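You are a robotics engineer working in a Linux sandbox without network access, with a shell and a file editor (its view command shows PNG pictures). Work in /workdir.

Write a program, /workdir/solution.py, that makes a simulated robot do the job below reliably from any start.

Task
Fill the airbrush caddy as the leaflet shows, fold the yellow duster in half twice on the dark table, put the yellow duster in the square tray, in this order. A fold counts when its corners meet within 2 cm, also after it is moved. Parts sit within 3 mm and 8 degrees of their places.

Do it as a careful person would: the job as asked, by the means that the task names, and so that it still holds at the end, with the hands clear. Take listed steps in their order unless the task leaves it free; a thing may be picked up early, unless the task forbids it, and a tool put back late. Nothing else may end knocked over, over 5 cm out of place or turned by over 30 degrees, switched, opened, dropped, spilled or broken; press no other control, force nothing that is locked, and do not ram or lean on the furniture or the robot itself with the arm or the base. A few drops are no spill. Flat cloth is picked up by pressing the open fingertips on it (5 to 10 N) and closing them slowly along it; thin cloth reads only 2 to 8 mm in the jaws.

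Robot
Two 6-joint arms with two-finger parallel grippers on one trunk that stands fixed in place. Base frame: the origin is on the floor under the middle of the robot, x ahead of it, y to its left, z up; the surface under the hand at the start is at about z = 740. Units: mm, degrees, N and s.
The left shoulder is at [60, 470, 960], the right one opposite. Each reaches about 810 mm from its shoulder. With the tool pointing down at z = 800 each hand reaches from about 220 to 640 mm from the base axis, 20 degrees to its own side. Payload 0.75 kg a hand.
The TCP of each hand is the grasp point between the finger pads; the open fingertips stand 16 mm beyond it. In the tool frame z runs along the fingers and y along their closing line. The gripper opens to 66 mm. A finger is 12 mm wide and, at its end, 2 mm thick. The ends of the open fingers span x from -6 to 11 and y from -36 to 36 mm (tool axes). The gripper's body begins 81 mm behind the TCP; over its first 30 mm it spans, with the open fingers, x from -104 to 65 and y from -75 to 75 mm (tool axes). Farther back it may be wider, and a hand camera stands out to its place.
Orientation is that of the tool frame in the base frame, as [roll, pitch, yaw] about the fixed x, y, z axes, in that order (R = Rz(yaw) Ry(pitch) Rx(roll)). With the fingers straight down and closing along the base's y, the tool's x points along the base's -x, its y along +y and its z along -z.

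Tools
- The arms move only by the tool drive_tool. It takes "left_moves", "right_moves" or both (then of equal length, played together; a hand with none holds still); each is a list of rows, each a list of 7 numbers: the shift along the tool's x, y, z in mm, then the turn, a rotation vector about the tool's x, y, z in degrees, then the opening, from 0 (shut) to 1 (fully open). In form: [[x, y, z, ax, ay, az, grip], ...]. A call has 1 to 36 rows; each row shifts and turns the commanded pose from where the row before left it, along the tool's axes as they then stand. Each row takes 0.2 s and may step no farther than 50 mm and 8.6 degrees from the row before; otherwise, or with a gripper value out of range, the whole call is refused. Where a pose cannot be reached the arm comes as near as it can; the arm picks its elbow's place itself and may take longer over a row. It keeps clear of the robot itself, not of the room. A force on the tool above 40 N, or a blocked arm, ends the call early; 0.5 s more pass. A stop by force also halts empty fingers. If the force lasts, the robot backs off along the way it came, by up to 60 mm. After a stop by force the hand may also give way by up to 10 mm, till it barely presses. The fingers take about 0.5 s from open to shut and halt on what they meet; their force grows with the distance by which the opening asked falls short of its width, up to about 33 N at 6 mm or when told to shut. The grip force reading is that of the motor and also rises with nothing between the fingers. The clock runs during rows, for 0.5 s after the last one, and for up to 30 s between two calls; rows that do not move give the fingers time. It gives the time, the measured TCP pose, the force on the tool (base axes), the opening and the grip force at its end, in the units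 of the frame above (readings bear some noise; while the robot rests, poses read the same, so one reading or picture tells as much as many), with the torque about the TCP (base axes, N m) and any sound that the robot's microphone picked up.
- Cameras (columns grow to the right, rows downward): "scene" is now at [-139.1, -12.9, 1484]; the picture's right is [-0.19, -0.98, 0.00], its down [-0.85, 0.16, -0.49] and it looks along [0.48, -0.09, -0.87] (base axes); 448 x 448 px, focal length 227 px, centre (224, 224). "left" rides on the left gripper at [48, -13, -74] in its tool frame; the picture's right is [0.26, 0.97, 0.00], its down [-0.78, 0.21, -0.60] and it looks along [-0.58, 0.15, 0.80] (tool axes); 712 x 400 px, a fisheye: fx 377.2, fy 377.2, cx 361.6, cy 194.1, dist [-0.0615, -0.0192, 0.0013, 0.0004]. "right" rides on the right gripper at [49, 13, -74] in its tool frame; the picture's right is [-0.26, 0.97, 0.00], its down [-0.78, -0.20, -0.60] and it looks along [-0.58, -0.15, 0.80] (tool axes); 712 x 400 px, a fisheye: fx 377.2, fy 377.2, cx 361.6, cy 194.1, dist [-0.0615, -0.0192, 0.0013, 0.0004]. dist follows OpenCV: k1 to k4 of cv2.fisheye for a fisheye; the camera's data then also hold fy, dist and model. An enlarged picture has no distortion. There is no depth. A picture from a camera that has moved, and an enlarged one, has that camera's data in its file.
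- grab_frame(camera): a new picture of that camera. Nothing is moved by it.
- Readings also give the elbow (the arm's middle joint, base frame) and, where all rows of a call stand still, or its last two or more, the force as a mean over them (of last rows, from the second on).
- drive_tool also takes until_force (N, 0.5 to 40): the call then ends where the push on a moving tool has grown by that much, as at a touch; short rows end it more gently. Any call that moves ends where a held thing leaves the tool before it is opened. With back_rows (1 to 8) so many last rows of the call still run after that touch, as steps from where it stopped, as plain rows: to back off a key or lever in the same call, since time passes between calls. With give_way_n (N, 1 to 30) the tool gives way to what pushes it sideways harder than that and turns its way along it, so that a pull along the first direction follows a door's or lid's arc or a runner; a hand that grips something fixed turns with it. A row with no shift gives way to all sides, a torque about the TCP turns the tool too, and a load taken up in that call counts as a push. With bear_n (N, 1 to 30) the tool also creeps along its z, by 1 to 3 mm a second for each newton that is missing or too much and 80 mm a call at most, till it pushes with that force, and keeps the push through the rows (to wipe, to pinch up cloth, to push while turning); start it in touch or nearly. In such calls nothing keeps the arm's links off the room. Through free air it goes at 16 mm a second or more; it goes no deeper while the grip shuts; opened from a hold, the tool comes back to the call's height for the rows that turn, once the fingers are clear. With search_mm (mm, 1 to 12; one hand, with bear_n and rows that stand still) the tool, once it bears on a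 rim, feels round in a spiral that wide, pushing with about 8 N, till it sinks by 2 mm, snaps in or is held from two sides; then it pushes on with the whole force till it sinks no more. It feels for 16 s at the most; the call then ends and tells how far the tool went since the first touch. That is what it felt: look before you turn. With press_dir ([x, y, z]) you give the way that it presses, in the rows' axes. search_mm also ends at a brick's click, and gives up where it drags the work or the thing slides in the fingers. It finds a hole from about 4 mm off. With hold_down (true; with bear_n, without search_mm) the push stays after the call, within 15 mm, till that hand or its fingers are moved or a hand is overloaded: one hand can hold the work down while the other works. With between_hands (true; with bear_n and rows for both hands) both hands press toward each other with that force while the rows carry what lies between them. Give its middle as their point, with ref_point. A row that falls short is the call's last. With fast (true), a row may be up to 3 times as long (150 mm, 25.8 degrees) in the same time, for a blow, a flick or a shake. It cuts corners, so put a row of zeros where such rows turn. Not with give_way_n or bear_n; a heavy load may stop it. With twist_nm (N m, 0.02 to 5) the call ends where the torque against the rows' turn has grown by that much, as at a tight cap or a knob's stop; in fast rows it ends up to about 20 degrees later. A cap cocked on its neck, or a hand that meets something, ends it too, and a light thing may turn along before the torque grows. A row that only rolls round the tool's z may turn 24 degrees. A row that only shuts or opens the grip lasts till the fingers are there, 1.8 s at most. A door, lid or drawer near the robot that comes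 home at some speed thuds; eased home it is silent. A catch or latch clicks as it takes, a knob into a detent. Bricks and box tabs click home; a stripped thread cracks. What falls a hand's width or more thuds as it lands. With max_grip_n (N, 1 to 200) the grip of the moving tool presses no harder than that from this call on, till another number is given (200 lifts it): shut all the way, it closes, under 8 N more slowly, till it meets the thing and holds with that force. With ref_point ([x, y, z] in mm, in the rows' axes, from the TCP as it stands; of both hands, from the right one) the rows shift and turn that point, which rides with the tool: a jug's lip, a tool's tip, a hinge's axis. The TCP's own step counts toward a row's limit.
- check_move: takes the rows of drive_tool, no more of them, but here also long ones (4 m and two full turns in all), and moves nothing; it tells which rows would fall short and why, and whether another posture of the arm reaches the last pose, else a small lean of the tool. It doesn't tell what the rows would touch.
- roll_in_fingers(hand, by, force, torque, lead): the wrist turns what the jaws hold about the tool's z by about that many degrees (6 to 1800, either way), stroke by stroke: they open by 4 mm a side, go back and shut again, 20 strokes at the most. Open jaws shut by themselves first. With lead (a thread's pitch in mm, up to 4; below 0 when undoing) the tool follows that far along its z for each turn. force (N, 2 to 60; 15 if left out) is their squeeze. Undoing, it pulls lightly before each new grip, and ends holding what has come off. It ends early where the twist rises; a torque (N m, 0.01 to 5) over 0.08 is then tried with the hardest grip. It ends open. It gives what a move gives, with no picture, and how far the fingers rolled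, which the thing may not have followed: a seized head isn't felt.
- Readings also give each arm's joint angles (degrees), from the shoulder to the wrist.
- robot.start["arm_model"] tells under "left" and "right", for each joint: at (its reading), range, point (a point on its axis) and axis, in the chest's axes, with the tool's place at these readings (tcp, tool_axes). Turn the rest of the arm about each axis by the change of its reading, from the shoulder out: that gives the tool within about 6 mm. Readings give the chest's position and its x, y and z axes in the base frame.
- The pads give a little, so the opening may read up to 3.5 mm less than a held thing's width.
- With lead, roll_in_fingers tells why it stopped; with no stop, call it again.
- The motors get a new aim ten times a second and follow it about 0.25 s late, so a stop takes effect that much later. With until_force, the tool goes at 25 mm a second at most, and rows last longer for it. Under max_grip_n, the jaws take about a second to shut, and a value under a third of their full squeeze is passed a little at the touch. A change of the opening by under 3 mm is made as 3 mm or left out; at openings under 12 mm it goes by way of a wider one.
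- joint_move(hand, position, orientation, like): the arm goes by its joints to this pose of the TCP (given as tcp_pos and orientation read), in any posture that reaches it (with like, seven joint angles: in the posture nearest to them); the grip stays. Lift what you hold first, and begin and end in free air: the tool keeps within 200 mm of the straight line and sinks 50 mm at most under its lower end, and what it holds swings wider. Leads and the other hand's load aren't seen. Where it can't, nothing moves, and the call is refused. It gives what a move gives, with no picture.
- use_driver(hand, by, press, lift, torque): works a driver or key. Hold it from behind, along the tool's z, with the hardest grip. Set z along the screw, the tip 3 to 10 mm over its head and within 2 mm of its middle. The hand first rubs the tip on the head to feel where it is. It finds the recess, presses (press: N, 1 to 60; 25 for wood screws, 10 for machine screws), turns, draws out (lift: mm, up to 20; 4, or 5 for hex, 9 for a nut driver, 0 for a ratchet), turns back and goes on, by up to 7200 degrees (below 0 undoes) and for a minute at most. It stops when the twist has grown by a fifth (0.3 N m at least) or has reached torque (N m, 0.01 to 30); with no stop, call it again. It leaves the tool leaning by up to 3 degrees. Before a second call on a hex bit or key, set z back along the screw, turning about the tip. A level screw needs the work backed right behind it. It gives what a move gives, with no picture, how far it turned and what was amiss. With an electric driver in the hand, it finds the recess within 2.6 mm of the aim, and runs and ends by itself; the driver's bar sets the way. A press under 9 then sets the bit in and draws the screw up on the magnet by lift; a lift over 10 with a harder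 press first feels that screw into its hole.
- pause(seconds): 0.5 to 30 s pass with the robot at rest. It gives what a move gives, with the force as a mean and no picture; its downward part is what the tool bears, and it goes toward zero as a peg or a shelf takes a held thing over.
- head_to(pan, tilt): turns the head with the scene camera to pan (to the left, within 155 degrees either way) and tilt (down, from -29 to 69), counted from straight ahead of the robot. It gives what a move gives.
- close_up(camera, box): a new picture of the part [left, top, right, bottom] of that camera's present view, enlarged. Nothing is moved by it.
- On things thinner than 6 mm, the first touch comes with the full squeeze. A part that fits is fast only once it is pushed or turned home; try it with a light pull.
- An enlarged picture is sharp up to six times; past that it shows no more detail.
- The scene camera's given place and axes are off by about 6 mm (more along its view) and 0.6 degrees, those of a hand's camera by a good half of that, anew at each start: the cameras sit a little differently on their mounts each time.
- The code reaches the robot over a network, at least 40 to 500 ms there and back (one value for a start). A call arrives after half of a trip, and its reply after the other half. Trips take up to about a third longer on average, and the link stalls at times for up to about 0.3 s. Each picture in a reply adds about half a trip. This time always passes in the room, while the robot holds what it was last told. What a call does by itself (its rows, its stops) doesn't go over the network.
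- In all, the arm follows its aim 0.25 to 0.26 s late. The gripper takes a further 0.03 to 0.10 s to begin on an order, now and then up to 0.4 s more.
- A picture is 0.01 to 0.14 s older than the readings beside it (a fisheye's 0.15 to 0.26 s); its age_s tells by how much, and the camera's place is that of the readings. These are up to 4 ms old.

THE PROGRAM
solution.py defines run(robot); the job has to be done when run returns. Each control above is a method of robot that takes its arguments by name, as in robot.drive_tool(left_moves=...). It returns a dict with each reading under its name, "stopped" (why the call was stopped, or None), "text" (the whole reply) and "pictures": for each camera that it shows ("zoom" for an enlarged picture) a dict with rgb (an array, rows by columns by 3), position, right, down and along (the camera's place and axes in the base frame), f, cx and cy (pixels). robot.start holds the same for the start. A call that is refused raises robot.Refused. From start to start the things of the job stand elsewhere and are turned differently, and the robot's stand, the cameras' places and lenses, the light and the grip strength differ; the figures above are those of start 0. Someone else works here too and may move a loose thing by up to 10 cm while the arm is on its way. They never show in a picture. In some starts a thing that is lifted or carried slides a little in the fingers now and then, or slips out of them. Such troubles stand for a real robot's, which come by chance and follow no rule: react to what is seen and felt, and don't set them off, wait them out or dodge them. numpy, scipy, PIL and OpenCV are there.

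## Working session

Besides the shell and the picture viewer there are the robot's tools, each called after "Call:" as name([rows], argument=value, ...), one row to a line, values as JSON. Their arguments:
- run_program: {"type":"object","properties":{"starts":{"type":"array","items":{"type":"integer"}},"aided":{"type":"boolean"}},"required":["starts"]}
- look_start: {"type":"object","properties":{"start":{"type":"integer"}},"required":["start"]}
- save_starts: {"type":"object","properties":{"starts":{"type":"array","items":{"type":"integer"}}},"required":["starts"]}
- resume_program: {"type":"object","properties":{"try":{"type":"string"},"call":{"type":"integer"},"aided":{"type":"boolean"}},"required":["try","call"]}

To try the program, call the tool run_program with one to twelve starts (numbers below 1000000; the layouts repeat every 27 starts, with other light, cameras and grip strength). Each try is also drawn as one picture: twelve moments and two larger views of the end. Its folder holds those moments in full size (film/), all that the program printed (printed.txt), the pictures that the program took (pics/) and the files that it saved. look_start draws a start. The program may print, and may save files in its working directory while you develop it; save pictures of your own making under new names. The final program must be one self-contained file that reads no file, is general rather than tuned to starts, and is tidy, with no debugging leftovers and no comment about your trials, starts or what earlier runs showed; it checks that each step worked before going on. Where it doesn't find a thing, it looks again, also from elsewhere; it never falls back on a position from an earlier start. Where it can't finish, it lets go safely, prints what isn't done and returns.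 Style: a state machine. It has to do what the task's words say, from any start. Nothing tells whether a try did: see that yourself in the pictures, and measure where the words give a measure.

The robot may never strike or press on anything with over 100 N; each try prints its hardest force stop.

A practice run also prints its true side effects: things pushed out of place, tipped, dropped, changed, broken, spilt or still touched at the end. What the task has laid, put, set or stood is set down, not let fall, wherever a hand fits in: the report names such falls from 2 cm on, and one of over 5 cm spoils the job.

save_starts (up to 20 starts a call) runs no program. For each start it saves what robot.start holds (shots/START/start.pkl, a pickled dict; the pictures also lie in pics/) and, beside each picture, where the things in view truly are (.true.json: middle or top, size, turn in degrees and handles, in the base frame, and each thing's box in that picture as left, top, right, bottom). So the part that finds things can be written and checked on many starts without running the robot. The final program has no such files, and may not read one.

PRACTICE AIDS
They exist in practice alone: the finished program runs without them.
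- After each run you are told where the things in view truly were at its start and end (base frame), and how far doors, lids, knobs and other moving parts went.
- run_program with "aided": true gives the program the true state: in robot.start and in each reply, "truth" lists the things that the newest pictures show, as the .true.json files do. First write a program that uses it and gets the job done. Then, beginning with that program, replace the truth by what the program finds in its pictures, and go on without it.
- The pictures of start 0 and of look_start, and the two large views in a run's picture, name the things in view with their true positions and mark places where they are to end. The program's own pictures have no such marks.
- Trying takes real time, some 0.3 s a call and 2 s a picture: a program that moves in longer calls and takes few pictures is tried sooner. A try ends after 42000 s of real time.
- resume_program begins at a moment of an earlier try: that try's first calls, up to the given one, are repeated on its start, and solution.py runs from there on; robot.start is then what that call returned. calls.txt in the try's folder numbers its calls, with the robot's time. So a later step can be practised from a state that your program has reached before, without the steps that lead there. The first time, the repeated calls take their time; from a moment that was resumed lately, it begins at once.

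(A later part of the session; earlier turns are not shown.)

```bash
cd /workdir; cat src/80_job.py; cat dev/drv/v.py; cat dev/drv/c11.py
```

```text
# ----------------------------------------------------------------- the job

class Job:
    """The state machine. Each state is a method that gives the next state."""
    PARTS = ['airbrush', *KIT]
    WORK_AREA = [np.array([500, y, BOARD_Z]) for y in (130, -250, 480)]

    def __init__(self, robot):
        self.link = Link(robot)
        self.head, self.arms = Head(self.link), [Arm(self.link, name) for name in ('left', 'right')]
        self.world = self.planner = self.view = None
        self.placed, self.stowed, self.failures, self.undone = [], False, Counter(), []

    def run(self, state):
        while state is not None:
            save_job(self, state.__name__)  # dev
            try:
                state = state()
            except Trouble as trouble:
                note('TROUBLE', state.__name__, trouble)  # dev
                state = self.after(trouble, state)
        self.undone += [f'the {name} is not in the caddy' for name in self.PARTS if name not in self.placed]
        self.undone += ['the duster is not in the tray, folded twice'] * (not self.stowed)
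        if self.undone:
            print('Not done:', '; '.join(dict.fromkeys(self.undone)))

    @property
    def waiting(self):
        """The parts that still have to go in, in the leaflet's order."""
        return [name for name in self.PARTS if name not in self.placed and self.failures[name] < 7]

    def after(self, trouble, state):
        """Count a failure and choose the state that recovers from it."""
        if state == self.fill and self.waiting:
            self.failures[self.waiting[0]] += 1
            return self.free_hands
        self.failures[state.__name__] += 1
        if self.failures[state.__name__] < 5:
            return self.free_hands if self.waiting else self.free_duster
        self.undone.append(str(trouble))
        return None if state == self.finish else self.finish

    def alone(self, arm):
        """Get one arm ready to work, with the other out of its way."""
        for other in self.arms:
            if other is not arm:
                park(self.world, other)
        if not arm.calibrated:
            calibrate(self.world, arm)
            if arm.side < 0 and self.world.duster is not None:
                calibrate_over_duster(self.world, arm)
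        return arm

    def look_over(self, target):
        """A view of the scene camera with both hands out of it."""
        for arm in self.arms:
            park(self.world, arm)
        view = self.head.survey(target)
        balance(view, self.head.tones)
        return view

    def locate_caddy(self):
        for target in self.WORK_AREA:
            view = self.look_over(target)
            try:
                if self.world is not None and self.head.confirms(view, self.world):
                    return view
                caddy = self.head.level(view, find_caddy(view))
            except Trouble:
                continue
            if self.world is None:
                self.world = World(caddy)
                self.planner = Planner(self.world, self.arms)
            self.world.set_caddy(caddy)
            reference = board_tones(view, self.world)
            self.head.tones = view.balance = self.head.tones if reference is None else reference
            self.world.set_caddy(caddy, leaflet_edge(view, caddy))
            for name in self.placed:
                self.world.parts[name] = self.world.parts[name].at(self.world.place(name))
            return view
        raise Trouble('the caddy is not found')

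    def survey(self):
        """Find the caddy, the duster and every part that is not yet in its place."""
        view = self.locate_caddy()
        world = self.world
        try:
            world.duster = Cloth(view)
        except Trouble:
            world.duster = None
        loose = [name for name in self.PARTS if name not in self.placed]
        world.parts = {name: world.parts[name] for name in self.placed}
        for name in loose:
            part = Thing(name, shape_of(name), world.place(name))
            if self.failures[name] and merit_of(view, part, world.others() + [world.caddy]) > 0.85:
                world.parts[name] = part
        world.parts.update(Finder(view, world).find([name for name in loose if name not in world.parts]))
        return self.seek if self.missing() else self.fill

    def missing(self):
        """The parts that are not found, or only faintly after a faint match has proved wrong."""
        parts, misled = self.world.parts, [name for name, _ in self.world.disproved]
        return [name for name in self.waiting if name not in parts or (name in misled and parts[name].merit < 0.85)]

    def seek(self):
        """Look for missing parts to both sides, then from above with a hand camera."""
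        world, missing = self.world, self.missing()
        spots = carry(world.caddy.T, [(x, y, 0) for y in (0, -190, 190, -380) for x in (-190, -20)])
        for index, target in enumerate(self.WORK_AREA[1:] + list(spots)):
            if index < 2:
                view = self.look_over(target)
            else:
                arm = self.alone(self.arms[int(target[1] < -100)])
                hover(world, arm, target, 300)
                view = arm.look(frame_at(target, 130))
            for name, part in Finder(view, world).find(missing).items():
                if name not in world.parts or part.merit > world.parts[name].merit:
                    world.parts[name] = part
            missing = [name for name in missing if name not in world.parts or world.parts[name].merit < 0.8]
            if not missing:
                break
        return self.fill

    def fill(self):
        """Take the next part one move nearer to its place."""
        if not self.waiting:
            return self.review
        name, world = self.waiting[0], self.world
        if name not in world.parts:
            raise Trouble(f'the {name} is not found')
        if not world.parts[name].plain or self.failures[name] >= 2:
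            examine(world, self.alone(self.arms[int(world.parts[name].middle[1] < -120)]), name)
        move = self.planner.next_move(world.parts[name], self.failures[name])
        note('PLAN', name, move.arm.name, move.final, move.cost, move.width, move.pick[:3, 2], move.goal[:3, 3], move.arm.calibration.joints(move.pick), move.arm.calibration.joints(move.place))  # dev
        self.alone(move.arm)
        Handler(world, move).run()
        self.failures[name] += 0.5
        return self.recheck

    def tick_off(self, name):
        self.world.parts[name] = Thing(name, shape_of(name), self.world.place(name))
        self.placed.append(name)

    def recheck(self):
        """Tick the next part off if it was last seen in its place, or near it and a closer look shows it there."""
        for name in self.waiting[:1]:
            part = self.world.parts.get(name)
            note('RESULT', name, part and np.array(self.world.error(part)), part and part.plain)  # dev
            if part is not None and self.world.error(part)[0] < 6:
                if (part.plain and self.world.fits(part)) or is_seated(self.world, self.alone(self.arms[0]), name):
                    self.tick_off(name)
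        return self.fill

    def free_hands(self):
        """Put down what a hand still holds and draw it back."""
        for arm in self.arms:
            if arm.held is not None and arm.opening > 5:
                name = arm.held.name
                arm.move(clear_above(self.world, arm, arm.T, load_cloud(arm), least=5), pace=0.3, free=False)
                Handler(self.world, self.planner.rid(arm, self.failures[name] < 2.5 and not self.failures['free_hands'])).put()
            arm.held = None
            if not arm.parked and self.world is not None:
                withdraw(self.world, arm)
        self.failures['free_hands'] = 0
        if self.world is not None:
            self.recheck()
        return self.survey

    def review(self):
        """See that every part is still in its place, and give those that were left out a second round."""
        view, world = self.locate_caddy(), self.world
        self.failures['review'] += 1
        if self.failures['review'] > 2:
            return self.see_duster
        for name in list(self.placed):
            merit = merit_of(view, world.parts[name], world.others(name) + [world.caddy])
            note('review', name, merit, np.array(world.parts[name].why))  # dev
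            if merit < 0.72 and not is_seated(world, self.alone(self.arms[0]), name):
                self.placed.remove(name)
        for name in set(self.PARTS) - set(self.placed):
            self.failures[name] = min(self.failures[name], 3)
        return self.survey if self.waiting else self.see_duster

    def locate_duster(self):
        """Find the duster, and the tray unless the duster covers it."""
        world = self.world
        for shift in ((-130, -414, 0), (-130, -250, 0), (-100, -600, 0)):
            view = self.look_over(at_height(world.caddy.T[:3, 3] + shift, 0))
            with suppress(Trouble):
                world.duster = Cloth(view)
                if world.tray is None or norm(world.duster.middle - world.tray.middle) > 90:
                    world.tray = find_tray(view)
                seen(self, view)  # dev
                if world.duster.whole:
                    return world.duster
        raise Trouble('the duster and the tray are not seen')

    def see_duster(self):
        """Tell by the duster's outline how far the work on it has got."""
        duster = self.locate_duster()
        in_tray = norm(duster.middle - self.world.tray.middle) < 45
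        self.stowed = in_tray and duster.folds == 2
        self.failures[duster.folds] += 1
        note('notch', duster.notch(0), duster.notch(1))  # dev
        if in_tray or duster.folds is None or self.failures[duster.folds] > 5:
            return self.finish
        if duster.folds == 2 and duster.notch(0) > 20:
            self.undone.append('the corners of the duster do not meet')
        return (self.fold_once, self.fold_again, self.stow)[duster.folds]

    def fold_once(self):
        for arm in self.arms[::-1]:
            if not arm.knows_duster:
                calibrate_over_duster(self.world, self.alone(arm))
        fold_once(self.world, self.head, *self.arms)
        return self.see_duster

    def fold_again(self):
        fold_again(self.world, self.head, self.arms[1])
        return self.see_duster

    def stow(self):
        stow(self.world, self.arms[1])
        return self.see_duster

    def free_duster(self):
        """Lower the duster where a hand still holds it, let go and draw back."""
        for arm in self.arms:
            if not arm.parked:
                if 0.4 < arm.opening < 15 and tips(arm)[2] > TABLE_Z + 30:
                    arm.move(shifted(arm.T, Z * (TABLE_Z + 26 - tips(arm)[2])), pace=0.3, free=False)
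        for arm in self.arms:
            if not arm.parked:
                arm.set_opening(44)
                withdraw(self.world, arm)
        return self.see_duster

    def finish(self):
        for arm in self.arms:
            if arm.held is None:
                park(self.world, arm)
        return None


def run(robot):
    job = Job(robot)
    job.run(job.survey)
_V = dict(rot=0, op=44)
def variant(n):
    global FOURFOLD
    i = n // 27 - 264
    _V['rot'], _V['op'] = (0, -8, -15)[i % 3], (44, 35)[i % 2]
    FOURFOLD = Hold(4, _V['op'], (1.6, 1), 4, 2, _V['op'] * 0.7 + 4)
    note('VARIANT', str(_V))

def mark(view, tag, points):
    im = view.rgb.copy()
    for k, (u, v) in enumerate(view.project(np.array(points))): cv2.circle(im, (int(np.clip(u, -99, 9999)), int(np.clip(v, -99, 9999))), 5, [(0, 255, 255), (255, 0, 255), (255, 0, 0), (255, 0, 0)][k], 2)
    dump(im, f'{_stage[0]} {tag}')
def probe(tag, arms=(), extra=None, size=85):
    job = _job[0]; tag = f'{_stage[0]} {tag}'
    if not arms: dump(job.head.glance(frame_at(at_height(np.mean([tips(a) for a in job.arms if not a.parked] or [job.world.duster.middle], 0), 60), 170)).rgb, tag)
    for arm in arms: dump(arm.look(frame_at(at_height(tips(arm), 5), size)).rgb, tag)
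    record(job, tag, extra)
def record(job, tag, extra=None):
    tell(_last[0], tag); d = truth_things(_last[0]).get('yellow duster')
    with open('et.pkl', 'ab') as f: pickle.dump(dict(tag=tag, c=d and np.array(d['own_corners']) + getattr(job, 'offset', 0), top=d and d.get('top_z'), tips=np.array([tips(a) for a in job.arms]), T=[a.T for a in job.arms], jaws=[a.opening for a in job.arms], P={}, extra=extra), f)
def seen(job, view):
    d = job.world.duster; tag = {0: 'flat', 1: 'half', 2: 'quarter', None: 'rumpled'}[d.folds]
    if norm(d.middle - job.world.tray.middle) < 80: tag = 'stowed'
    t = truth_things(_last[0]).get('yellow duster')
    if d.folds == 0 and t: job.offset = (d.corners.mean(0) - np.mean(t['own_corners'], 0)) * (1, 1, 0)
    pickle.dump(dict(rgb=view.rgb, f=view.f, centre=view.centre, T=view.T, balance=view.balance), open(f"{tag}_{_state['calls']}.pkl", 'wb'))
    note('cloth', tag, d.corners[:, :2].ravel(), d.size, d.area, d.whole, 'tray', job.world.tray.middle); record(job, tag); wall(tag)
    dump(job.head.glance(frame_at(d.middle, 150)).rgb, tag); _stage[0] = str((d.folds or 0) + 1)
def on_duster(job):
    d = job.world and job.world.duster
    if not d: return []
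    hull = cv2.convexHull(np.float32(d.outline[:, :2]))
    return [n for n, p in job.world.parts.items() if cv2.pointPolygonTest(hull, tuple(map(float, p.middle[:2])), True) > -38]
_t0 = time.time(); _n = [0, 0]
def cloth_only():
    Job.review = lambda self: self.see_duster
    Job.waiting = property(lambda self: [n for n in self.PARTS if n not in self.placed and self.failures[n] < 4 and (n in on_duster(self) or any(a.held and a.held.name == n for a in self.arms))])
def run(robot):
    wall('start'); n = _n[0] = int(os.getcwd().split('start')[-1].split('_')[0]) if 'start' in os.getcwd() else 0
    resumed = robot.start['time_s'] > 5
    if 3000 <= n < 4000: Job.see_duster = lambda self: self.finish
    elif 4000 <= n < 20000: cloth_only()
    variant(n)
    if resumed:
        import glob
        t = robot.start['time_s']; best = None
        for d in sorted(glob.glob(f'/workdir/runs/0*_start{n}')):
            if d == os.getcwd() or not os.path.exists(d + '/notes.txt'): continue
            for m in re.finditer(r'\[(\d+) (\d+)s\] STATE (\w+)', open(d + '/notes.txt').read()):
                if abs(int(m[2]) - t) < 6 and best is None and m[3] != 'see_duster': best = (f'{d}/jobs/{m[1]}.pkl', m[3])
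        note('RESUME', str(best), t); job = _job[0] = load_job(robot, best[0]); _last[0] = robot.start; _stage[0] = str(job.world.duster.folds + 1)
        record(job, ['flat', 'half', 'quarter'][job.world.duster.folds]); quiet(lambda: job.run(getattr(job, best[1])))
    else:
        job = _job[0] = Job(robot); quiet(lambda: job.run(job.survey))
    wall('end')
```

```bash
cd /workdir/dev; ls ../runs | grep ^046; ls ../runs/046_start7323/ov | head -60; grep -n "under\|TROUBLE\|cloth\|edge\|closed\|corner" ../runs/046_start7323/notes.txt | cut -c1-220 | head -60; cat ov.py
```

```text
046_start7146
046_start7176
046_start7187
046_start7217
046_start7236
046_start7274
046_start7309
046_start7323
046_start7361
046_start7373
046_start7424
046_start7434
009_001.jpg
009_001.pkl
011_002.jpg
012_003.jpg
014_004.jpg
017_005.jpg
019_006.jpg
021_007.jpg
028_008.jpg
028_009.jpg
030_010.jpg
030_011.jpg
036_012.jpg
038_013.jpg
040_014.jpg
047_015.jpg
047_016.jpg
049_017.jpg
049_018.jpg
056_019.jpg
058_020.jpg
060_021.jpg
067_022.jpg
067_023.jpg
069_024.jpg
069_025.jpg
074_026.jpg
076_027.jpg
080_028.jpg
087_029.jpg
087_030.jpg
089_031.jpg
089_032.jpg
099_033.jpg
107_034.jpg
108_035_c_flat.jpg
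110_036.jpg
111_037.jpg
113_038.jpg
115_039.jpg
117_040.jpg
119_041.jpg
121_042.jpg
123_043.jpg
126_044.jpg
128_045.jpg
131_046_c_1_edge.jpg
132_047_c_1_edge.jpg
143_048_c_1_corner.jpg
143_049_c_1_corner.jpg
145_050_c_1_corner.jpg
146_051_c_1_corner.jpg
154_052_c_1_laid.jpg
155_053_c_1_laid.jpg
167_054.jpg
168_055_c_half.jpg
170_056_c_2_edge.jpg
177_057_c_2_under.jpg
195_058.jpg
196_059_c_half.jpg
23:[26 83s] closed 24.9 26.0 23.2
46:[45 116s] closed 15.1 16.9 22.8
70:[65 149s] closed 17.7 19.0 23.3
92:[85 180s] closed 22.6 24.0 22.8
116:[107 209s] cloth flat [ 300.64 -152.35  562.35 -159.36  566.37   98.34  304.65  105.36] [270.25 265.7 ] 66696.0 True tray [ 429.18 -295.6   751.21]
134:[131 276s] edge left [ 1.94 -0.05  0.  ]
135:[132 276s] edge right [-1.17  2.69  0.  ]
141:[137 286s] closed [-2.53 -1.19  0.28  4.   -6.3   3.2   2.3  19.3 ] [-3.96  2.6  -0.1   2.    5.    6.8   2.3  21.2 ]
146:[143 315s] corner head [ 292.76 -151.98  741.  ] [-0.37  2.63  0.  ]
147:[143 315s] corner head [ 551.24 -150.98  741.  ] [0.37 3.63 0.  ]
149:[145 318s] corner left [ 292.73 -144.01  741.  ] [-0.03  7.97  0.  ]
150:[146 318s] corner right [ 551.62 -150.35  741.  ] [0.38 0.63 0.  ]
160:[167 352s] cloth half [ 292.55 -150.22  551.44 -155.24  554.46  -27.8   289.55  -21.78] [266.19 133.3 ] 32649.5 True tray [ 429.19 -295.62  751.21]
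165:[170 362s] edge right [-4.09  4.74  0.  ]
170:[174 371s] closed [-0.13 -0.81  0.14 -0.5   2.3   8.4   7.5   8.5 ]
173:[177 377s] under 4.95
186:[195 413s] cloth half [ 290.56 -157.24  548.45 -154.23  546.45  -24.78  284.54  -27.79] [266.34 135.24] 33223.5 True tray [ 429.2  -295.62  751.2 ]
191:[198 422s] edge right [-3.99  4.56  0.  ]
198:[205 436s] closed [-1.98  1.23  0.03 -2.    1.4  11.3   8.7  12.6 ]
201:[208 442s] under 85.46
208:[213 465s] corner head [335.29 -21.95 743.  ] [-14.71  -6.13   0.  ]
209:[213 465s] corner head [ 395.13 -188.45  743.  ] [ 45.13 -43.04   0.  ]
211:[215 469s] corner right [ 395.13 -188.45  743.  ] [0. 0. 0.]
226:[238 512s] cloth rumpled [ 376.74 -196.42  515.36 -184.34  505.39  -48.69  367.71  -14.59] [182.17 185.56] 25564.5 True tray [ 429.19 -295.58  751.22]
import sys,glob,cv2,numpy as np
# usage: ov.py size run:pattern ...
size=int(sys.argv[1]); ims=[]
for a in sys.argv[2:]:
    r,pats=a.split(':')
    for p in pats.split(','):
        for f in sorted(glob.glob(f'/workdir/runs/{r}/ov/*{p}*.jpg')): ims.append(cv2.resize(cv2.imread(f),(size,size),interpolation=cv2.INTER_AREA))
cols=min(len(ims),2000//size); ims+=[ims[0]*0]*(-len(ims)%cols)
cv2.imwrite('/workdir/dev/a.png',np.vstack([np.hstack(ims[i:i+cols]) for i in range(0,len(ims),cols)]))
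```

```bash
cd /workdir/dev; python ov.py 480 046_start7323:half,2_edge,2_under,2_corner,2_laid,rumpled; sed -n 160,226p ../runs/046_start7323/notes.txt | cut -c1-200
```

```text
[167 352s] cloth half [ 292.55 -150.22  551.44 -155.24  554.46  -27.8   289.55  -21.78] [266.19 133.3 ] 32649.5 True tray [ 429.19 -295.62  751.21]
[167 352s] TRUTH half [[544, -156, 741], [284, -150, 741], [287, -138, 743], [536, -145, 744]] 0.52 754.0 pairs 13.93 12.53 all 260.07
[167 352s] WALL half 23:20:22
[168 352s] notch 0 0
[168 352s] STATE fold_again
[170 362s] edge right [-4.09  4.74  0.  ]
[171 364s] through [-4.    1.99] [-0.5   0.04  0.09 46.1 ]
[172 366s] TRUTH 2 before [[544, -156, 741], [284, -150, 741], [287, -138, 743], [536, -145, 744]] 0.52 754.0 pairs 13.93 12.53 all 260.07
[172 366s] tilts 1.99 12.01 [ 59.  35. 101.  -4.  40. 143.  62.  34. 104. -24.  33. 161.]
[173 367s] press [ 0.35 -1.63 -0.73  1.   -0.1  15.2 ]
[174 371s] closed [-0.13 -0.81  0.14 -0.5   2.3   8.4   7.5   8.5 ]
[175 373s] through [-4.    1.99] [-0.   -1.86 -1.68  7.5 ]
[176 377s] through [-4.  0.] [-0.22 -1.86 -2.11  7.2 ]
[177 377s] under 4.95
[177 377s] TRUTH 2 taken [[541, -156, 741], [284, -151, 741], [331, -127, 805], [534, -145, 743]] 0.5 818.0 pairs 13.19 82.95 all 257.05
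[178 381s] through [-4.  0.] [ 0.42 -0.33 -0.56  7.2 ]
[180 384s] through [-4.  0.] [-0.65 -0.04 -0.87 43.5 ]
[180 384s] TRUTH 2 left [[541, -156, 741], [282, -152, 741], [281, -135, 742], [532, -144, 747]] 0.53 754.0 pairs 16.16 17.06 all 260.85
[182 395s] through [-4.  0.] [-0.63 -0.68 -0.02 43.5 ]
[183 397s] through [-4.  0.] [-0.65  0.25  0.12 43.5 ]
[184 399s] press [-0.5   0.07 -1.98  1.2   5.    9.7 ]
[186 404s] through [-4.  0.] [-0.08 -0.32 -0.39 65.5 ]
[187 407s] through [-4.  0.] [ 0.5   0.89  1.82 65.5 ]
[187 407s] STATE see_duster
[195 413s] tray match 1.0 [ 430. -296.  740.]
[195 413s]   search tray [-0.8   0.36  0.2  -0.1   0.01  0.08] 0.93 124
[195 413s] cloth half [ 290.56 -157.24  548.45 -154.23  546.45  -24.78  284.54  -27.79] [266.34 135.24] 33223.5 True tray [ 429.2  -295.62  751.2 ]
[195 413s] TRUTH half [[541, -155, 741], [282, -157, 741], [278, -139, 741], [532, -144, 747]] 0.53 754.0 pairs 15.43 18.44 all 263.49
[195 413s] WALL half 23:22:37
[196 413s] notch 0 0
[196 413s] STATE fold_again
[198 422s] edge right [-3.99  4.56  0.  ]
[199 425s] through [-4.    1.99] [ 1.63 -0.57 -0.33 45.5 ]
[201 427s] TRUTH 2 before [[541, -155, 741], [282, -157, 741], [278, -139, 741], [532, -144, 747]] 0.53 754.0 pairs 15.43 18.44 all 263.49
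[201 427s] tilts 1.99 12.01 [ 59.  34. 103.  -5.  38. 141.  62.  33. 106. -25.  31. 160.]
[202 429s] press [-0.04  0.51 -0.63  0.7   0.5  14.5 ]
[203 431s] STOPPED stopped in row 4 (right hand): the held thing left the tool; the commanded pose is now the measured one
[204 432s] press [-0.59  0.92 -0.49  0.1   2.   13.1 ]
[205 436s] closed [-1.98  1.23  0.03 -2.    1.4  11.3   8.7  12.6 ]
[206 438s] through [-4.    1.99] [ 0.26 -3.14 -2.79  8.7 ]
[207 442s] through [-4.  0.] [-2.46 -1.75 -2.56  8.4 ]
[208 442s] under 85.46
[208 442s] TRUTH 2 taken [[538, -157, 741], [325, -145, 789], [337, -137, 801], [529, -145, 747]] 0.44 813.0 pairs 16.16 18.76 all 218.67
[209 449s] through [-4.  0.] [-0.45 -1.82 -1.68  8.4 ]
[211 462s] through [-4.  8.] [-1.6  -0.76  0.39  8.4 ]
[211 462s] TRUTH 2 towed [[338, -106, 741], [407, -148, 746], [502, -121, 842], [387, -189, 745]] 0.41 855.0 pairs 96.47 137.73 all 193.19
[212 465s] through [-4.  0.] [-0.28 -0.19 -7.85  8.4 ]
[212 465s] TRUTH 2 half down [[338, -106, 741], [407, -148, 747], [453, -120, 855], [387, -189, 745]] 0.35 867.0 pairs 96.47 120.68 all 162.53
[213 465s] corner head [335.29 -21.95 743.  ] [-14.71  -6.13   0.  ]
[213 465s] corner head [ 395.13 -188.45  743.  ] [ 45.13 -43.04   0.  ]
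[214 469s] through [-4.  0.] [ 3.09  1.82 -1.5   8.4 ]
[215 469s] corner right [ 395.13 -188.45  743.  ] [0. 0. 0.]
[216 472s] through [-4.  0.] [ 1.27  0.25 -0.56  8.4 ]
[217 476s] through [-4.  0.] [0.6  1.02 1.41 8.4 ]
[218 478s] through [-4.  0.] [0.49 0.78 0.88 8.4 ]
[220 479s] TRUTH 2 laid [[333, -87, 741], [399, -164, 747], [405, -168, 768], [366, -194, 746]] 0.39 790.0 pairs 112.08 22.2 all 112.08
[222 483s] through [-4.  0.] [-2.44 -1.21 -1.69 43.5 ]
[222 483s] TRUTH 2 left [[333, -87, 741], [399, -165, 744], [395, -163, 743], [366, -194, 746]] 0.39 784.0 pairs 112.08 4.58 all 112.08
[224 494s] through [-4.  0.] [-1.76 -0.72 -1.71 43.5 ]
[225 497s] through [-4.  0.] [-1.12 -0.48 -1.51 42.6 ]
[226 498s] press [-0.72 -0.65 -1.11 -2.5  -1.9   6.9 ]
[228 503s] through [-4.  0.] [-0.36 -0.55 -0.25 66.1 ]
[229 506s] through [-4.  0.] [ 1.64  1.89  4.91 66.1 ]
[229 506s] STATE see_duster
[238 512s] tray match 1.0 [ 430. -300.  740.]
[238 512s]   search tray [-0.82  4.39  0.22 -0.11  0.01  0.08] 0.93 124
[238 512s] cloth rumpled [ 376.74 -196.42  515.36 -184.34  505.39  -48.69  367.71  -14.59] [182.17 185.56] 25564.5 True tray [ 429.19 -295.58  751.22]
```

View /workdir/dev/a.png

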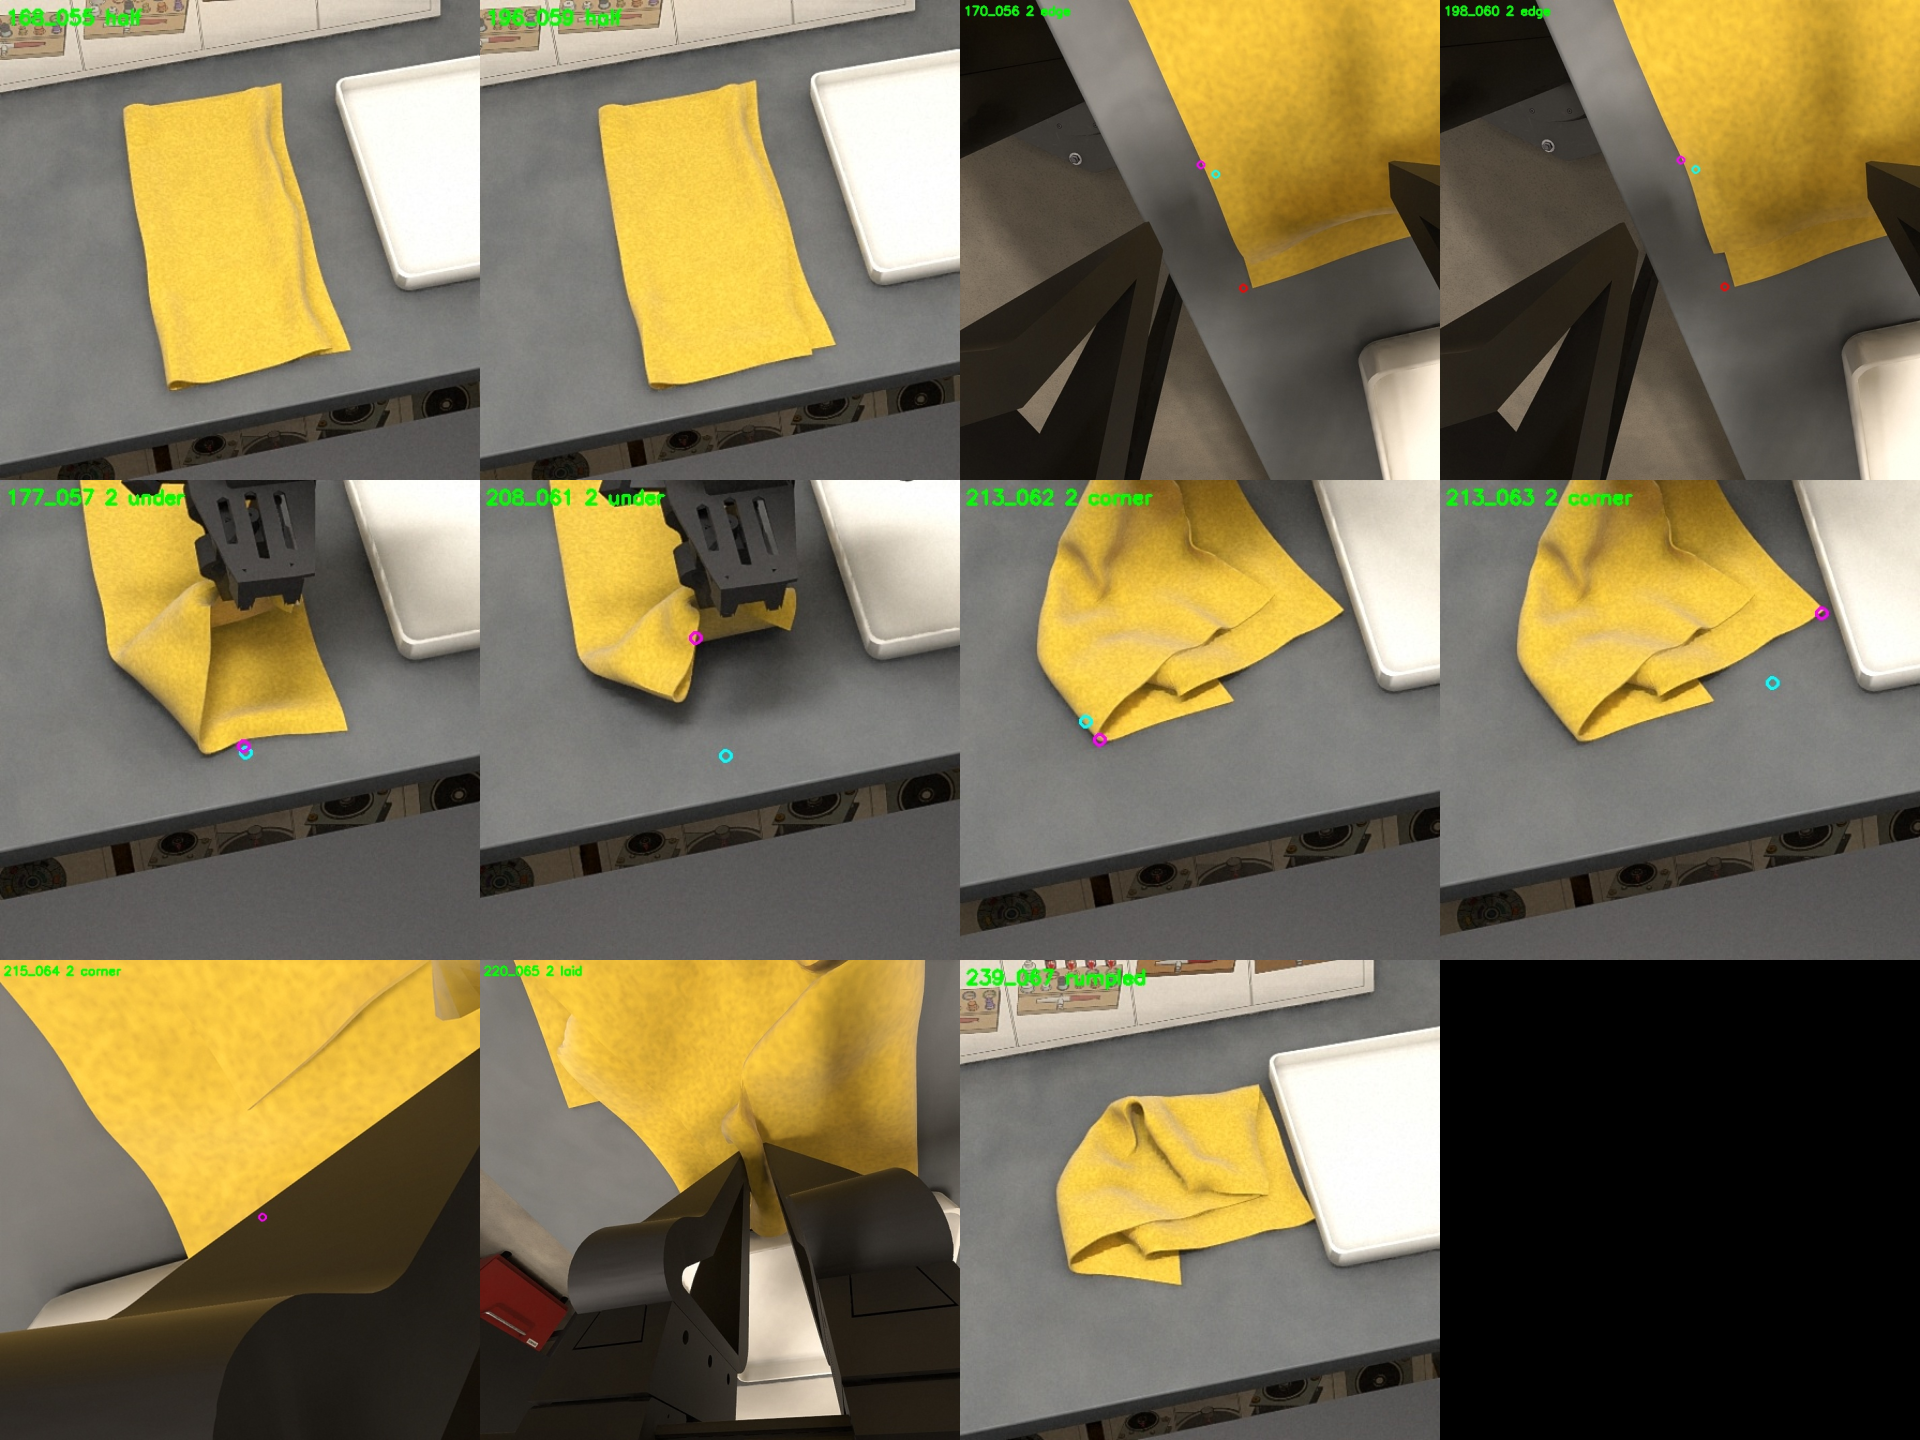

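```bash
cd /workdir/dev; cat an20.py; for r in 043 044 046; do python an20.py $r "" | cut -c1-230; done
```

```text
from an9 import *
for pat in sys.argv[1].split(','):
  for d in runs(pat):
    R=recs(d); L=open(d+'/notes.txt').read().split('\n')
    if not R: print(d[-14:],'none'); continue
    P=R[0]['P']; out=[]; a=0
    f=lambda k:P[k[:-1]][int(k[-1])] if k[-1].isdigit() and k[:-1] in P and isinstance(P[k[:-1]],tuple) else P[k]
    for r in R:
        c=r['c']; t=r['tag']
        if c is None: continue
        if t=='half': out.append(f"half n{v((c[2]-c[1])[:2])} f{v((c[3]-c[0])[:2])}")
        if t=='2 before': e=r['extra']['edges'][0]; out.append(f"e{v((e-c[1])[:2])}")
        if t=='3 laid':
            y=r['T'][1][:3,1]; a=np.arctan2(y[1],y[0]); a=(a+np.pi)%np.pi-np.pi
        Rm=np.array([[np.cos(a),np.sin(a)],[-np.sin(a),np.cos(a)]]); g=lambda k:v(Rm@(c[k]-c[0])[:2])
        if t=='3 laid': out.append(f"tip{v(Rm@(r['tips'][1]-c[0])[:2])} j{r['jaws'][1]}")
        if t in('2 left','quarter','stowed','rumpled'):
            o=f"{t.split()[-1][0].upper()} {g(3)}{g(1)}{g(2)} ALL {np.linalg.norm(c[:,None]-c,axis=-1).max():.0f}"
            if not out or o!=out[-1]: out.append(o)
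    print('==',d[-4:],*[f'{k}={f(k)}' for k in sys.argv[2].split(',') if k],*dict.fromkeys([l.split('] ',1)[1][8:60] for l in L if ('TROUBLE' in l and 'fill' not in l) or 'CRASH' in l])); print('   ',' | '.join(out))
== 1705
    half n(5,9) f(-8,7) | e(-2,61) | L (12,2)(5,7)(7,12) ALL 14 | Q (13,2)(5,4)(7,8) ALL 13 | tip(107,63) j3.6 | S (13,3)(13,3)(13,11) ALL 17
== 1710
    half n(9,5) f(-3,16) | e(1,55) | L (12,3)(4,2)(9,1) ALL 12 | Q (12,4)(2,3)(7,-3) ALL 13 | tip(81,81) j3.4 | S (7,10)(3,1)(7,1) ALL 12
== 1739
    half n(4,5) f(-8,9) | e(-3,56) | L (14,2)(2,8)(7,8) ALL 14 | Q (14,1)(3,10)(4,3) ALL 14 | tip(98,64) j3.0 | S (11,4)(4,8)(11,4) ALL 13
== 1744
    half n(11,2) f(-1,14) | e(1,58) | L (13,3)(4,7)(8,8) ALL 13 | Q (13,2)(3,10)(7,2) ALL 13 | tip(102,60) j3.0 | S (13,2)(3,10)(6,9) ALL 13
== 1773
    half n(6,8) f(-5,14) | e(3,57) | L (13,3)(9,4)(11,8) ALL 14 | Q (13,3)(9,3)(11,2) ALL 13 | tip(103,71) j4.6 | S (15,4)(16,1)(20,4) ALL 20
== 1774 stow a pose is out of reach
    half n(12,5) f(-1,16) | e(4,59) | L (12,2)(7,8)(8,16) ALL 18 | Q (12,2)(8,6)(7,6) ALL 12 | Q (16,0)(12,3)(13,3) ALL 16 | tip(100,59) j3.1 | S (15,3)(14,5)(15,10) ALL 18
== 1802
    half n(10,7) f(-2,16) | e(1,57) | L (13,5)(3,6)(8,7) ALL 14 | Q (12,5)(1,7)(7,0) ALL 13 | tip(98,65) j3.2 | S (13,5)(-0,7)(4,7) ALL 14
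== 1806
    half n(9,7) f(-2,15) | e(2,59) | L (12,3)(4,3)(4,6) ALL 12 | Q (13,4)(4,2)(3,1) ALL 14 | tip(100,54) j3.2 | S (9,5)(12,-0)(10,2) ALL 12
== 1810
    half n(8,4) f(-3,14) | e(-1,61) | L (13,2)(6,4)(8,8) ALL 13 | Q (13,3)(4,5)(8,0) ALL 13 | tip(93,66) j3.0 | S (7,6)(2,6)(5,4) ALL 9
== 1835
    half n(10,0) f(0,13) | e(-0,59) | L (10,2)(7,7)(8,4) ALL 10 | Q (11,2)(10,1)(11,-1) ALL 11 | tip(95,61) j3.4 | S (9,4)(16,1)(17,-0) ALL 17
== 1843
    half n(7,7) f(-8,10) | e(1,59) | L (-11,10)(-260,-3)(-261,12) ALL 261 | half n(-7,15) f(-11,10) | e(-4,59) | L (16,2)(9,6)(4,22) ALL 23 | Q (16,1)(9,4)(5,18) ALL 20 | tip(85,73) j3.8 | S (14,5)(11,4)(5,17) ALL 18
== 1858
    half n(10,4) f(-2,15) | e(6,57) | L (9,7)(7,-1)(11,0) ALL 11 | Q (9,7)(7,-5)(11,-5) ALL 13 | tip(95,61) j2.9 | S (4,6)(17,-4)(24,-4) ALL 25
== 0010
    half n(8,6) f(-5,14) | e(2,62) | L (13,4)(2,5)(6,6) ALL 14 | Q (13,5)(2,4)(6,3) ALL 14 | tip(84,75) j3.4 | S (3,9)(3,3)(7,6) ALL 10
== 0042
    half n(4,2) f(-7,2) | e(-0,59) | L (9,3)(-1,4)(0,8) ALL 11 | Q (9,3)(-2,5)(1,-2) ALL 11 | tip(82,73) j3.4 | S (3,9)(1,1)(3,-3) ALL 12
== 0070
    half n(9,8) f(-3,17) | e(2,60) | L (15,2)(4,-5)(13,-2) ALL 15 | Q (15,2)(5,-10)(9,-6) ALL 16 | tip(97,57) j3.4 | S (15,3)(3,-6)(6,1) ALL 15
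== 0111
    half n(11,4) f(-1,15) | e(3,62) | L (12,3)(2,3)(8,3) ALL 12 | Q (13,3)(3,0)(8,1) ALL 13 | tip(98,58) j3.1 | S (13,3)(3,0)(7,4) ALL 13
== 0115
    half n(7,3) f(-3,7) | e(2,57) | L (12,2)(3,6)(5,13) ALL 15 | Q (11,1)(2,6)(4,2) ALL 11 | tip(96,66) j3.1 | S (7,6)(1,5)(1,6) ALL 9
== 0144
    half n(8,8) f(-3,13) | e(2,58) | L (14,4)(3,5)(8,9) ALL 15 | Q (13,4)(4,1)(8,3) ALL 14 | tip(102,53) j3.0 | S (12,3)(3,-1)(6,5) ALL 12
== 0174 stow a pose is out of reach
    half n(7,9) f(-4,16) | e(3,56) | L (10,14)(4,10)(13,12) ALL 18 | Q (9,14)(4,8)(12,9) ALL 17 | Q (4,16)(1,10)(12,14) ALL 19 | Q (4,16)(2,12)(13,15) ALL 20 | tip(81,67) j4.3 | S (5,19)(13,7)(28,6) ALL 29
== 0202
    half n(7,6) f(-2,16) | e(-0,59) | L (12,3)(1,3)(4,5) ALL 12 | Q (12,4)(0,1)(2,1) ALL 13 | tip(68,85) j3.4 | S (2,12)(4,-2)(4,2) ALL 14
== 0233
    half n(9,3) f(-1,14) | e(1,64) | L (11,3)(-1,11)(1,11) ALL 14 | Q (11,3)(-1,11)(1,5) ALL 14 | tip(64,76) j3.6 | S (6,10)(-5,7)(-1,7) ALL 12
== 0262
    half n(8,6) f(-3,13) | e(-1,59) | L (20,-1)(17,-2)(12,14) ALL 20 | Q (20,-1)(20,-5)(13,-1) ALL 21 | tip(117,55) j3.2 | S (16,1)(28,-4)(21,4) ALL 28
== 0290
    half n(6,4) f(-3,13) | e(-4,61) | L (13,1)(8,-7)(6,-4) ALL 13 | Q (13,1)(9,-10)(7,-8) ALL 14 | tip(102,35) j3.0 | S (7,3)(6,-5)(6,-3) ALL 8
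== 0318
    half n(5,10) f(-6,13) | e(-3,59) | L (17,2)(7,-2)(8,10) ALL 17 | Q (16,3)(7,-7)(7,3) ALL 16 | tip(102,72) j3.0 | S (8,7)(19,-8)(19,2) ALL 21
== 7146
    half n(4,14) f(-9,10) | e(0,57) | L (12,5)(-4,7)(3,26) ALL 26 | Q (11,5)(-4,3)(0,15) ALL 15 | tip(65,91) j3.2 | S (-2,16)(-6,1)(-9,14) ALL 17
== 7176
    half n(6,5) f(-8,8) | e(1,58) | L (12,2)(-9,13)(-6,13) ALL 24 | Q (11,1)(-11,14)(-10,10) ALL 26 | tip(97,60) j2.9 | S (8,7)(-3,4)(3,1) ALL 12
== 7187
    half n(7,8) f(-6,12) | e(2,61) | L (14,-2)(-10,17)(-4,28) ALL 35 | Q (15,-3)(-7,21)(-7,19) ALL 33 | tip(90,52) j3.5 | S (16,0)(-9,3)(-8,10) ALL 26
== 7217
    half n(7,1) f(-4,8) | e(0,58) | L (8,5)(-4,19)(-3,6) ALL 19 | Q (8,4)(-8,6)(-3,-1) ALL 16 | tip(106,70) j2.9 | S (10,4)(-1,5)(14,-6) ALL 19
== 7236
    half n(8,7) f(-3,16) | e(3,55) | L (14,0)(2,15)(2,29) ALL 32 | Q (14,0)(1,12)(1,19) ALL 23 | tip(115,59) j3.4 | S (13,2)(11,11)(13,18) ALL 25
== 7274
    half n(6,6) f(-5,10) | e(-0,57) | L (15,-2)(18,-2)(15,0) ALL 18 | Q (15,-2)(18,-4)(14,-2) ALL 19 | tip(124,65) j7.6 | S (13,2)(24,1)(29,-2) ALL 29
== 7309
    half n(4,-2) f(-6,0) | e(-3,56) | L (18,-23)(26,-15)(19,-9) ALL 30 | Q (17,-23)(28,-20)(23,-25) ALL 34 | tip(121,42) j3.0 | S (12,-24)(34,-17)(32,-22) ALL 39
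== 7323
    half n(3,12) f(-8,11) | e(-2,61) | L (-9,12)(-259,4)(-260,21) ALL 261 | half n(-4,18) f(-9,11) | e(-4,61) | L (33,-107)(66,-78)(62,-76) ALL 112 | R (32,-108)(65,-80)(63,-80) ALL 113
== 7361
    half n(9,5) f(-5,14) | e(-2,60) | L (13,0)(14,-4)(16,4) ALL 17 | Q (13,0)(14,-10)(16,-3) ALL 17 | tip(99,57) j3.9 | S (10,5)(18,-5)(20,2) ALL 20
== 7373
    half n(9,6) f(-2,14) | e(3,61) | L (13,3)(1,15)(3,16) ALL 17 | Q (13,2)(2,10)(6,8) ALL 14 | tip(85,83) j3.1 | S (7,6)(-1,12)(0,17) ALL 17
== 7424
    half n(7,8) f(-6,13) | e(-0,56) | L (8,6)(-8,15)(-1,22) ALL 22 | Q (8,6)(-8,11)(-4,13) ALL 17 | tip(105,59) j3.1 | S (3,7)(0,18)(2,19) ALL 19
== 7434
    half n(9,6) f(-2,15) | e(-1,60) | L (13,1)(-4,5)(-1,7) ALL 17 | Q (12,2)(-5,2)(-3,2) ALL 17 | tip(100,67) j2.9 | S (12,6)(0,0)(10,-2) ALL 14
```

```bash
cd /workdir/dev; ls drv; ls -d src_*; ls ../runs | cut -c1-3 | sort | uniq -c | tr '\n' ' '; echo; grep -h "def stow" -A6 drv/c*.py src_*/70_cloth.py | grep -v "^--" | cut -c1-200 | awk '!s[$0]++' | head -70
```

```text
aided1.py
c1.py
c10.py
c11.py
c2.py
c3.py
c4.py
c5.py
c6.py
c7.py
c8.py
c9.py
none.py
p1.py
steps.py
util.py
v.py
x1.py
src_026
src_028
src_029
src_030
src_031
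src_036
src_038
src_039
src_040
src_041
src_043
src_044
src_before_026
      1 003       1 004       4 005       3 006       1 007       3 008       1 009       2 010       1 011       1 012       1 013       1 014       6 015       9 016      12 017      12 018      12 019      12 020      12 021       1 022      12 023       2 024       2 025      12 026      12 027      12 028      12 029      12 030      12 031       1 032       1 033       1 034       1 035      12 036      12 037      12 038      12 039      12 040      12 041      12 042      12 043      12 044      12 045      12 046 
def stow(job, far):
    world, cloth, arm, tray = job.world, job.world.duster, job.arms[1], job.world.tray
    apex = cloth.corners[far]; out = unit(apex - cloth.corners[far + 2])
    pinch = Pinch(world, {arm: -1}, out)
    pinch.approach((apex + out * (3 - P['opening3'] / 2))[None], P['opening3'], P['tilt3']); both(job, pinch, 'before')
    pinch.close(P['plough3']); pinch.lift(14); both(job, pinch, 'eased')
    diagonal = max((tray.T[:3, :3] @ unit((x, y, 0)) for x in (1, -1) for y in (1, -1)), key=lambda d: d @ out)
def stow(job):
    if P['stow'] == 'apex':
        at = cloth.corners[0]; out = unit(at - cloth.corners[2]); gap = 5
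        way = max((tray.T[:3, :3] @ unit((x, y, 0)) for x in (1, -1) for y in (1, -1)), key=lambda d: d @ out); reach = 100 - P['opening3']
    else:
        out = unit(cloth.corners[0] + cloth.corners[3] - cloth.corners[1] - cloth.corners[2]); at = cloth.edge_near(cloth.corners.mean(0), out); gap = 8
def stow(world, left, right):
    """Take the folded duster by a fold and draw it into the tray."""
    tray, (near_right, far_right, far_left, near_left) = world.tray, world.duster.corners
    span = (near_right + far_right - far_left - near_left) / 2
    pinch = Pinch(world, {right: -1}, unit(span), (0,), 4)
    edge = world.duster.edge_near((near_right + far_right) / 2, pinch.ahead)
    room = tray.distance(at_height(edge, 15)[None])[0]
    span = (far_right + far_left - near_right - near_left) / 2
    pinch.take(world.duster.edge_near((far_right + far_left) / 2, pinch.ahead)[None])
    turned = (bearing(tray.T[:3, 0]) - bearing(span) + 45) % 90 - 135
    sign = 1 if P['flip'] else -1
    span = (near_right + near_left - far_right - far_left) / 2 * sign
    pinch.take(world.duster.edge_near((near_right + near_left + far_right + far_left) / 4, pinch.ahead)[None])
def stow(world, right):
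    """Take the folded duster by its last fold, swing it round and draw it into the tray."""
    tray, duster = world.tray, world.duster
    pinch = Pinch(world, FOURFOLD, {right: -1}, (1,), (0,), -unit(duster.span))
    pinch.take(duster.edge_near(duster.corners.mean(0), pinch.ahead)[None])
    turned = (bearing(tray.T[:3, 0]) - bearing(pinch.ahead) + 45) % 90 - 135
    radius, ahead = norm(duster.span) / 2 - FOURFOLD.tab + 4, pinch.ahead
    take_by_fold(pinch, duster.edge_near(duster.corners.mean(0), pinch.ahead)[None])
```

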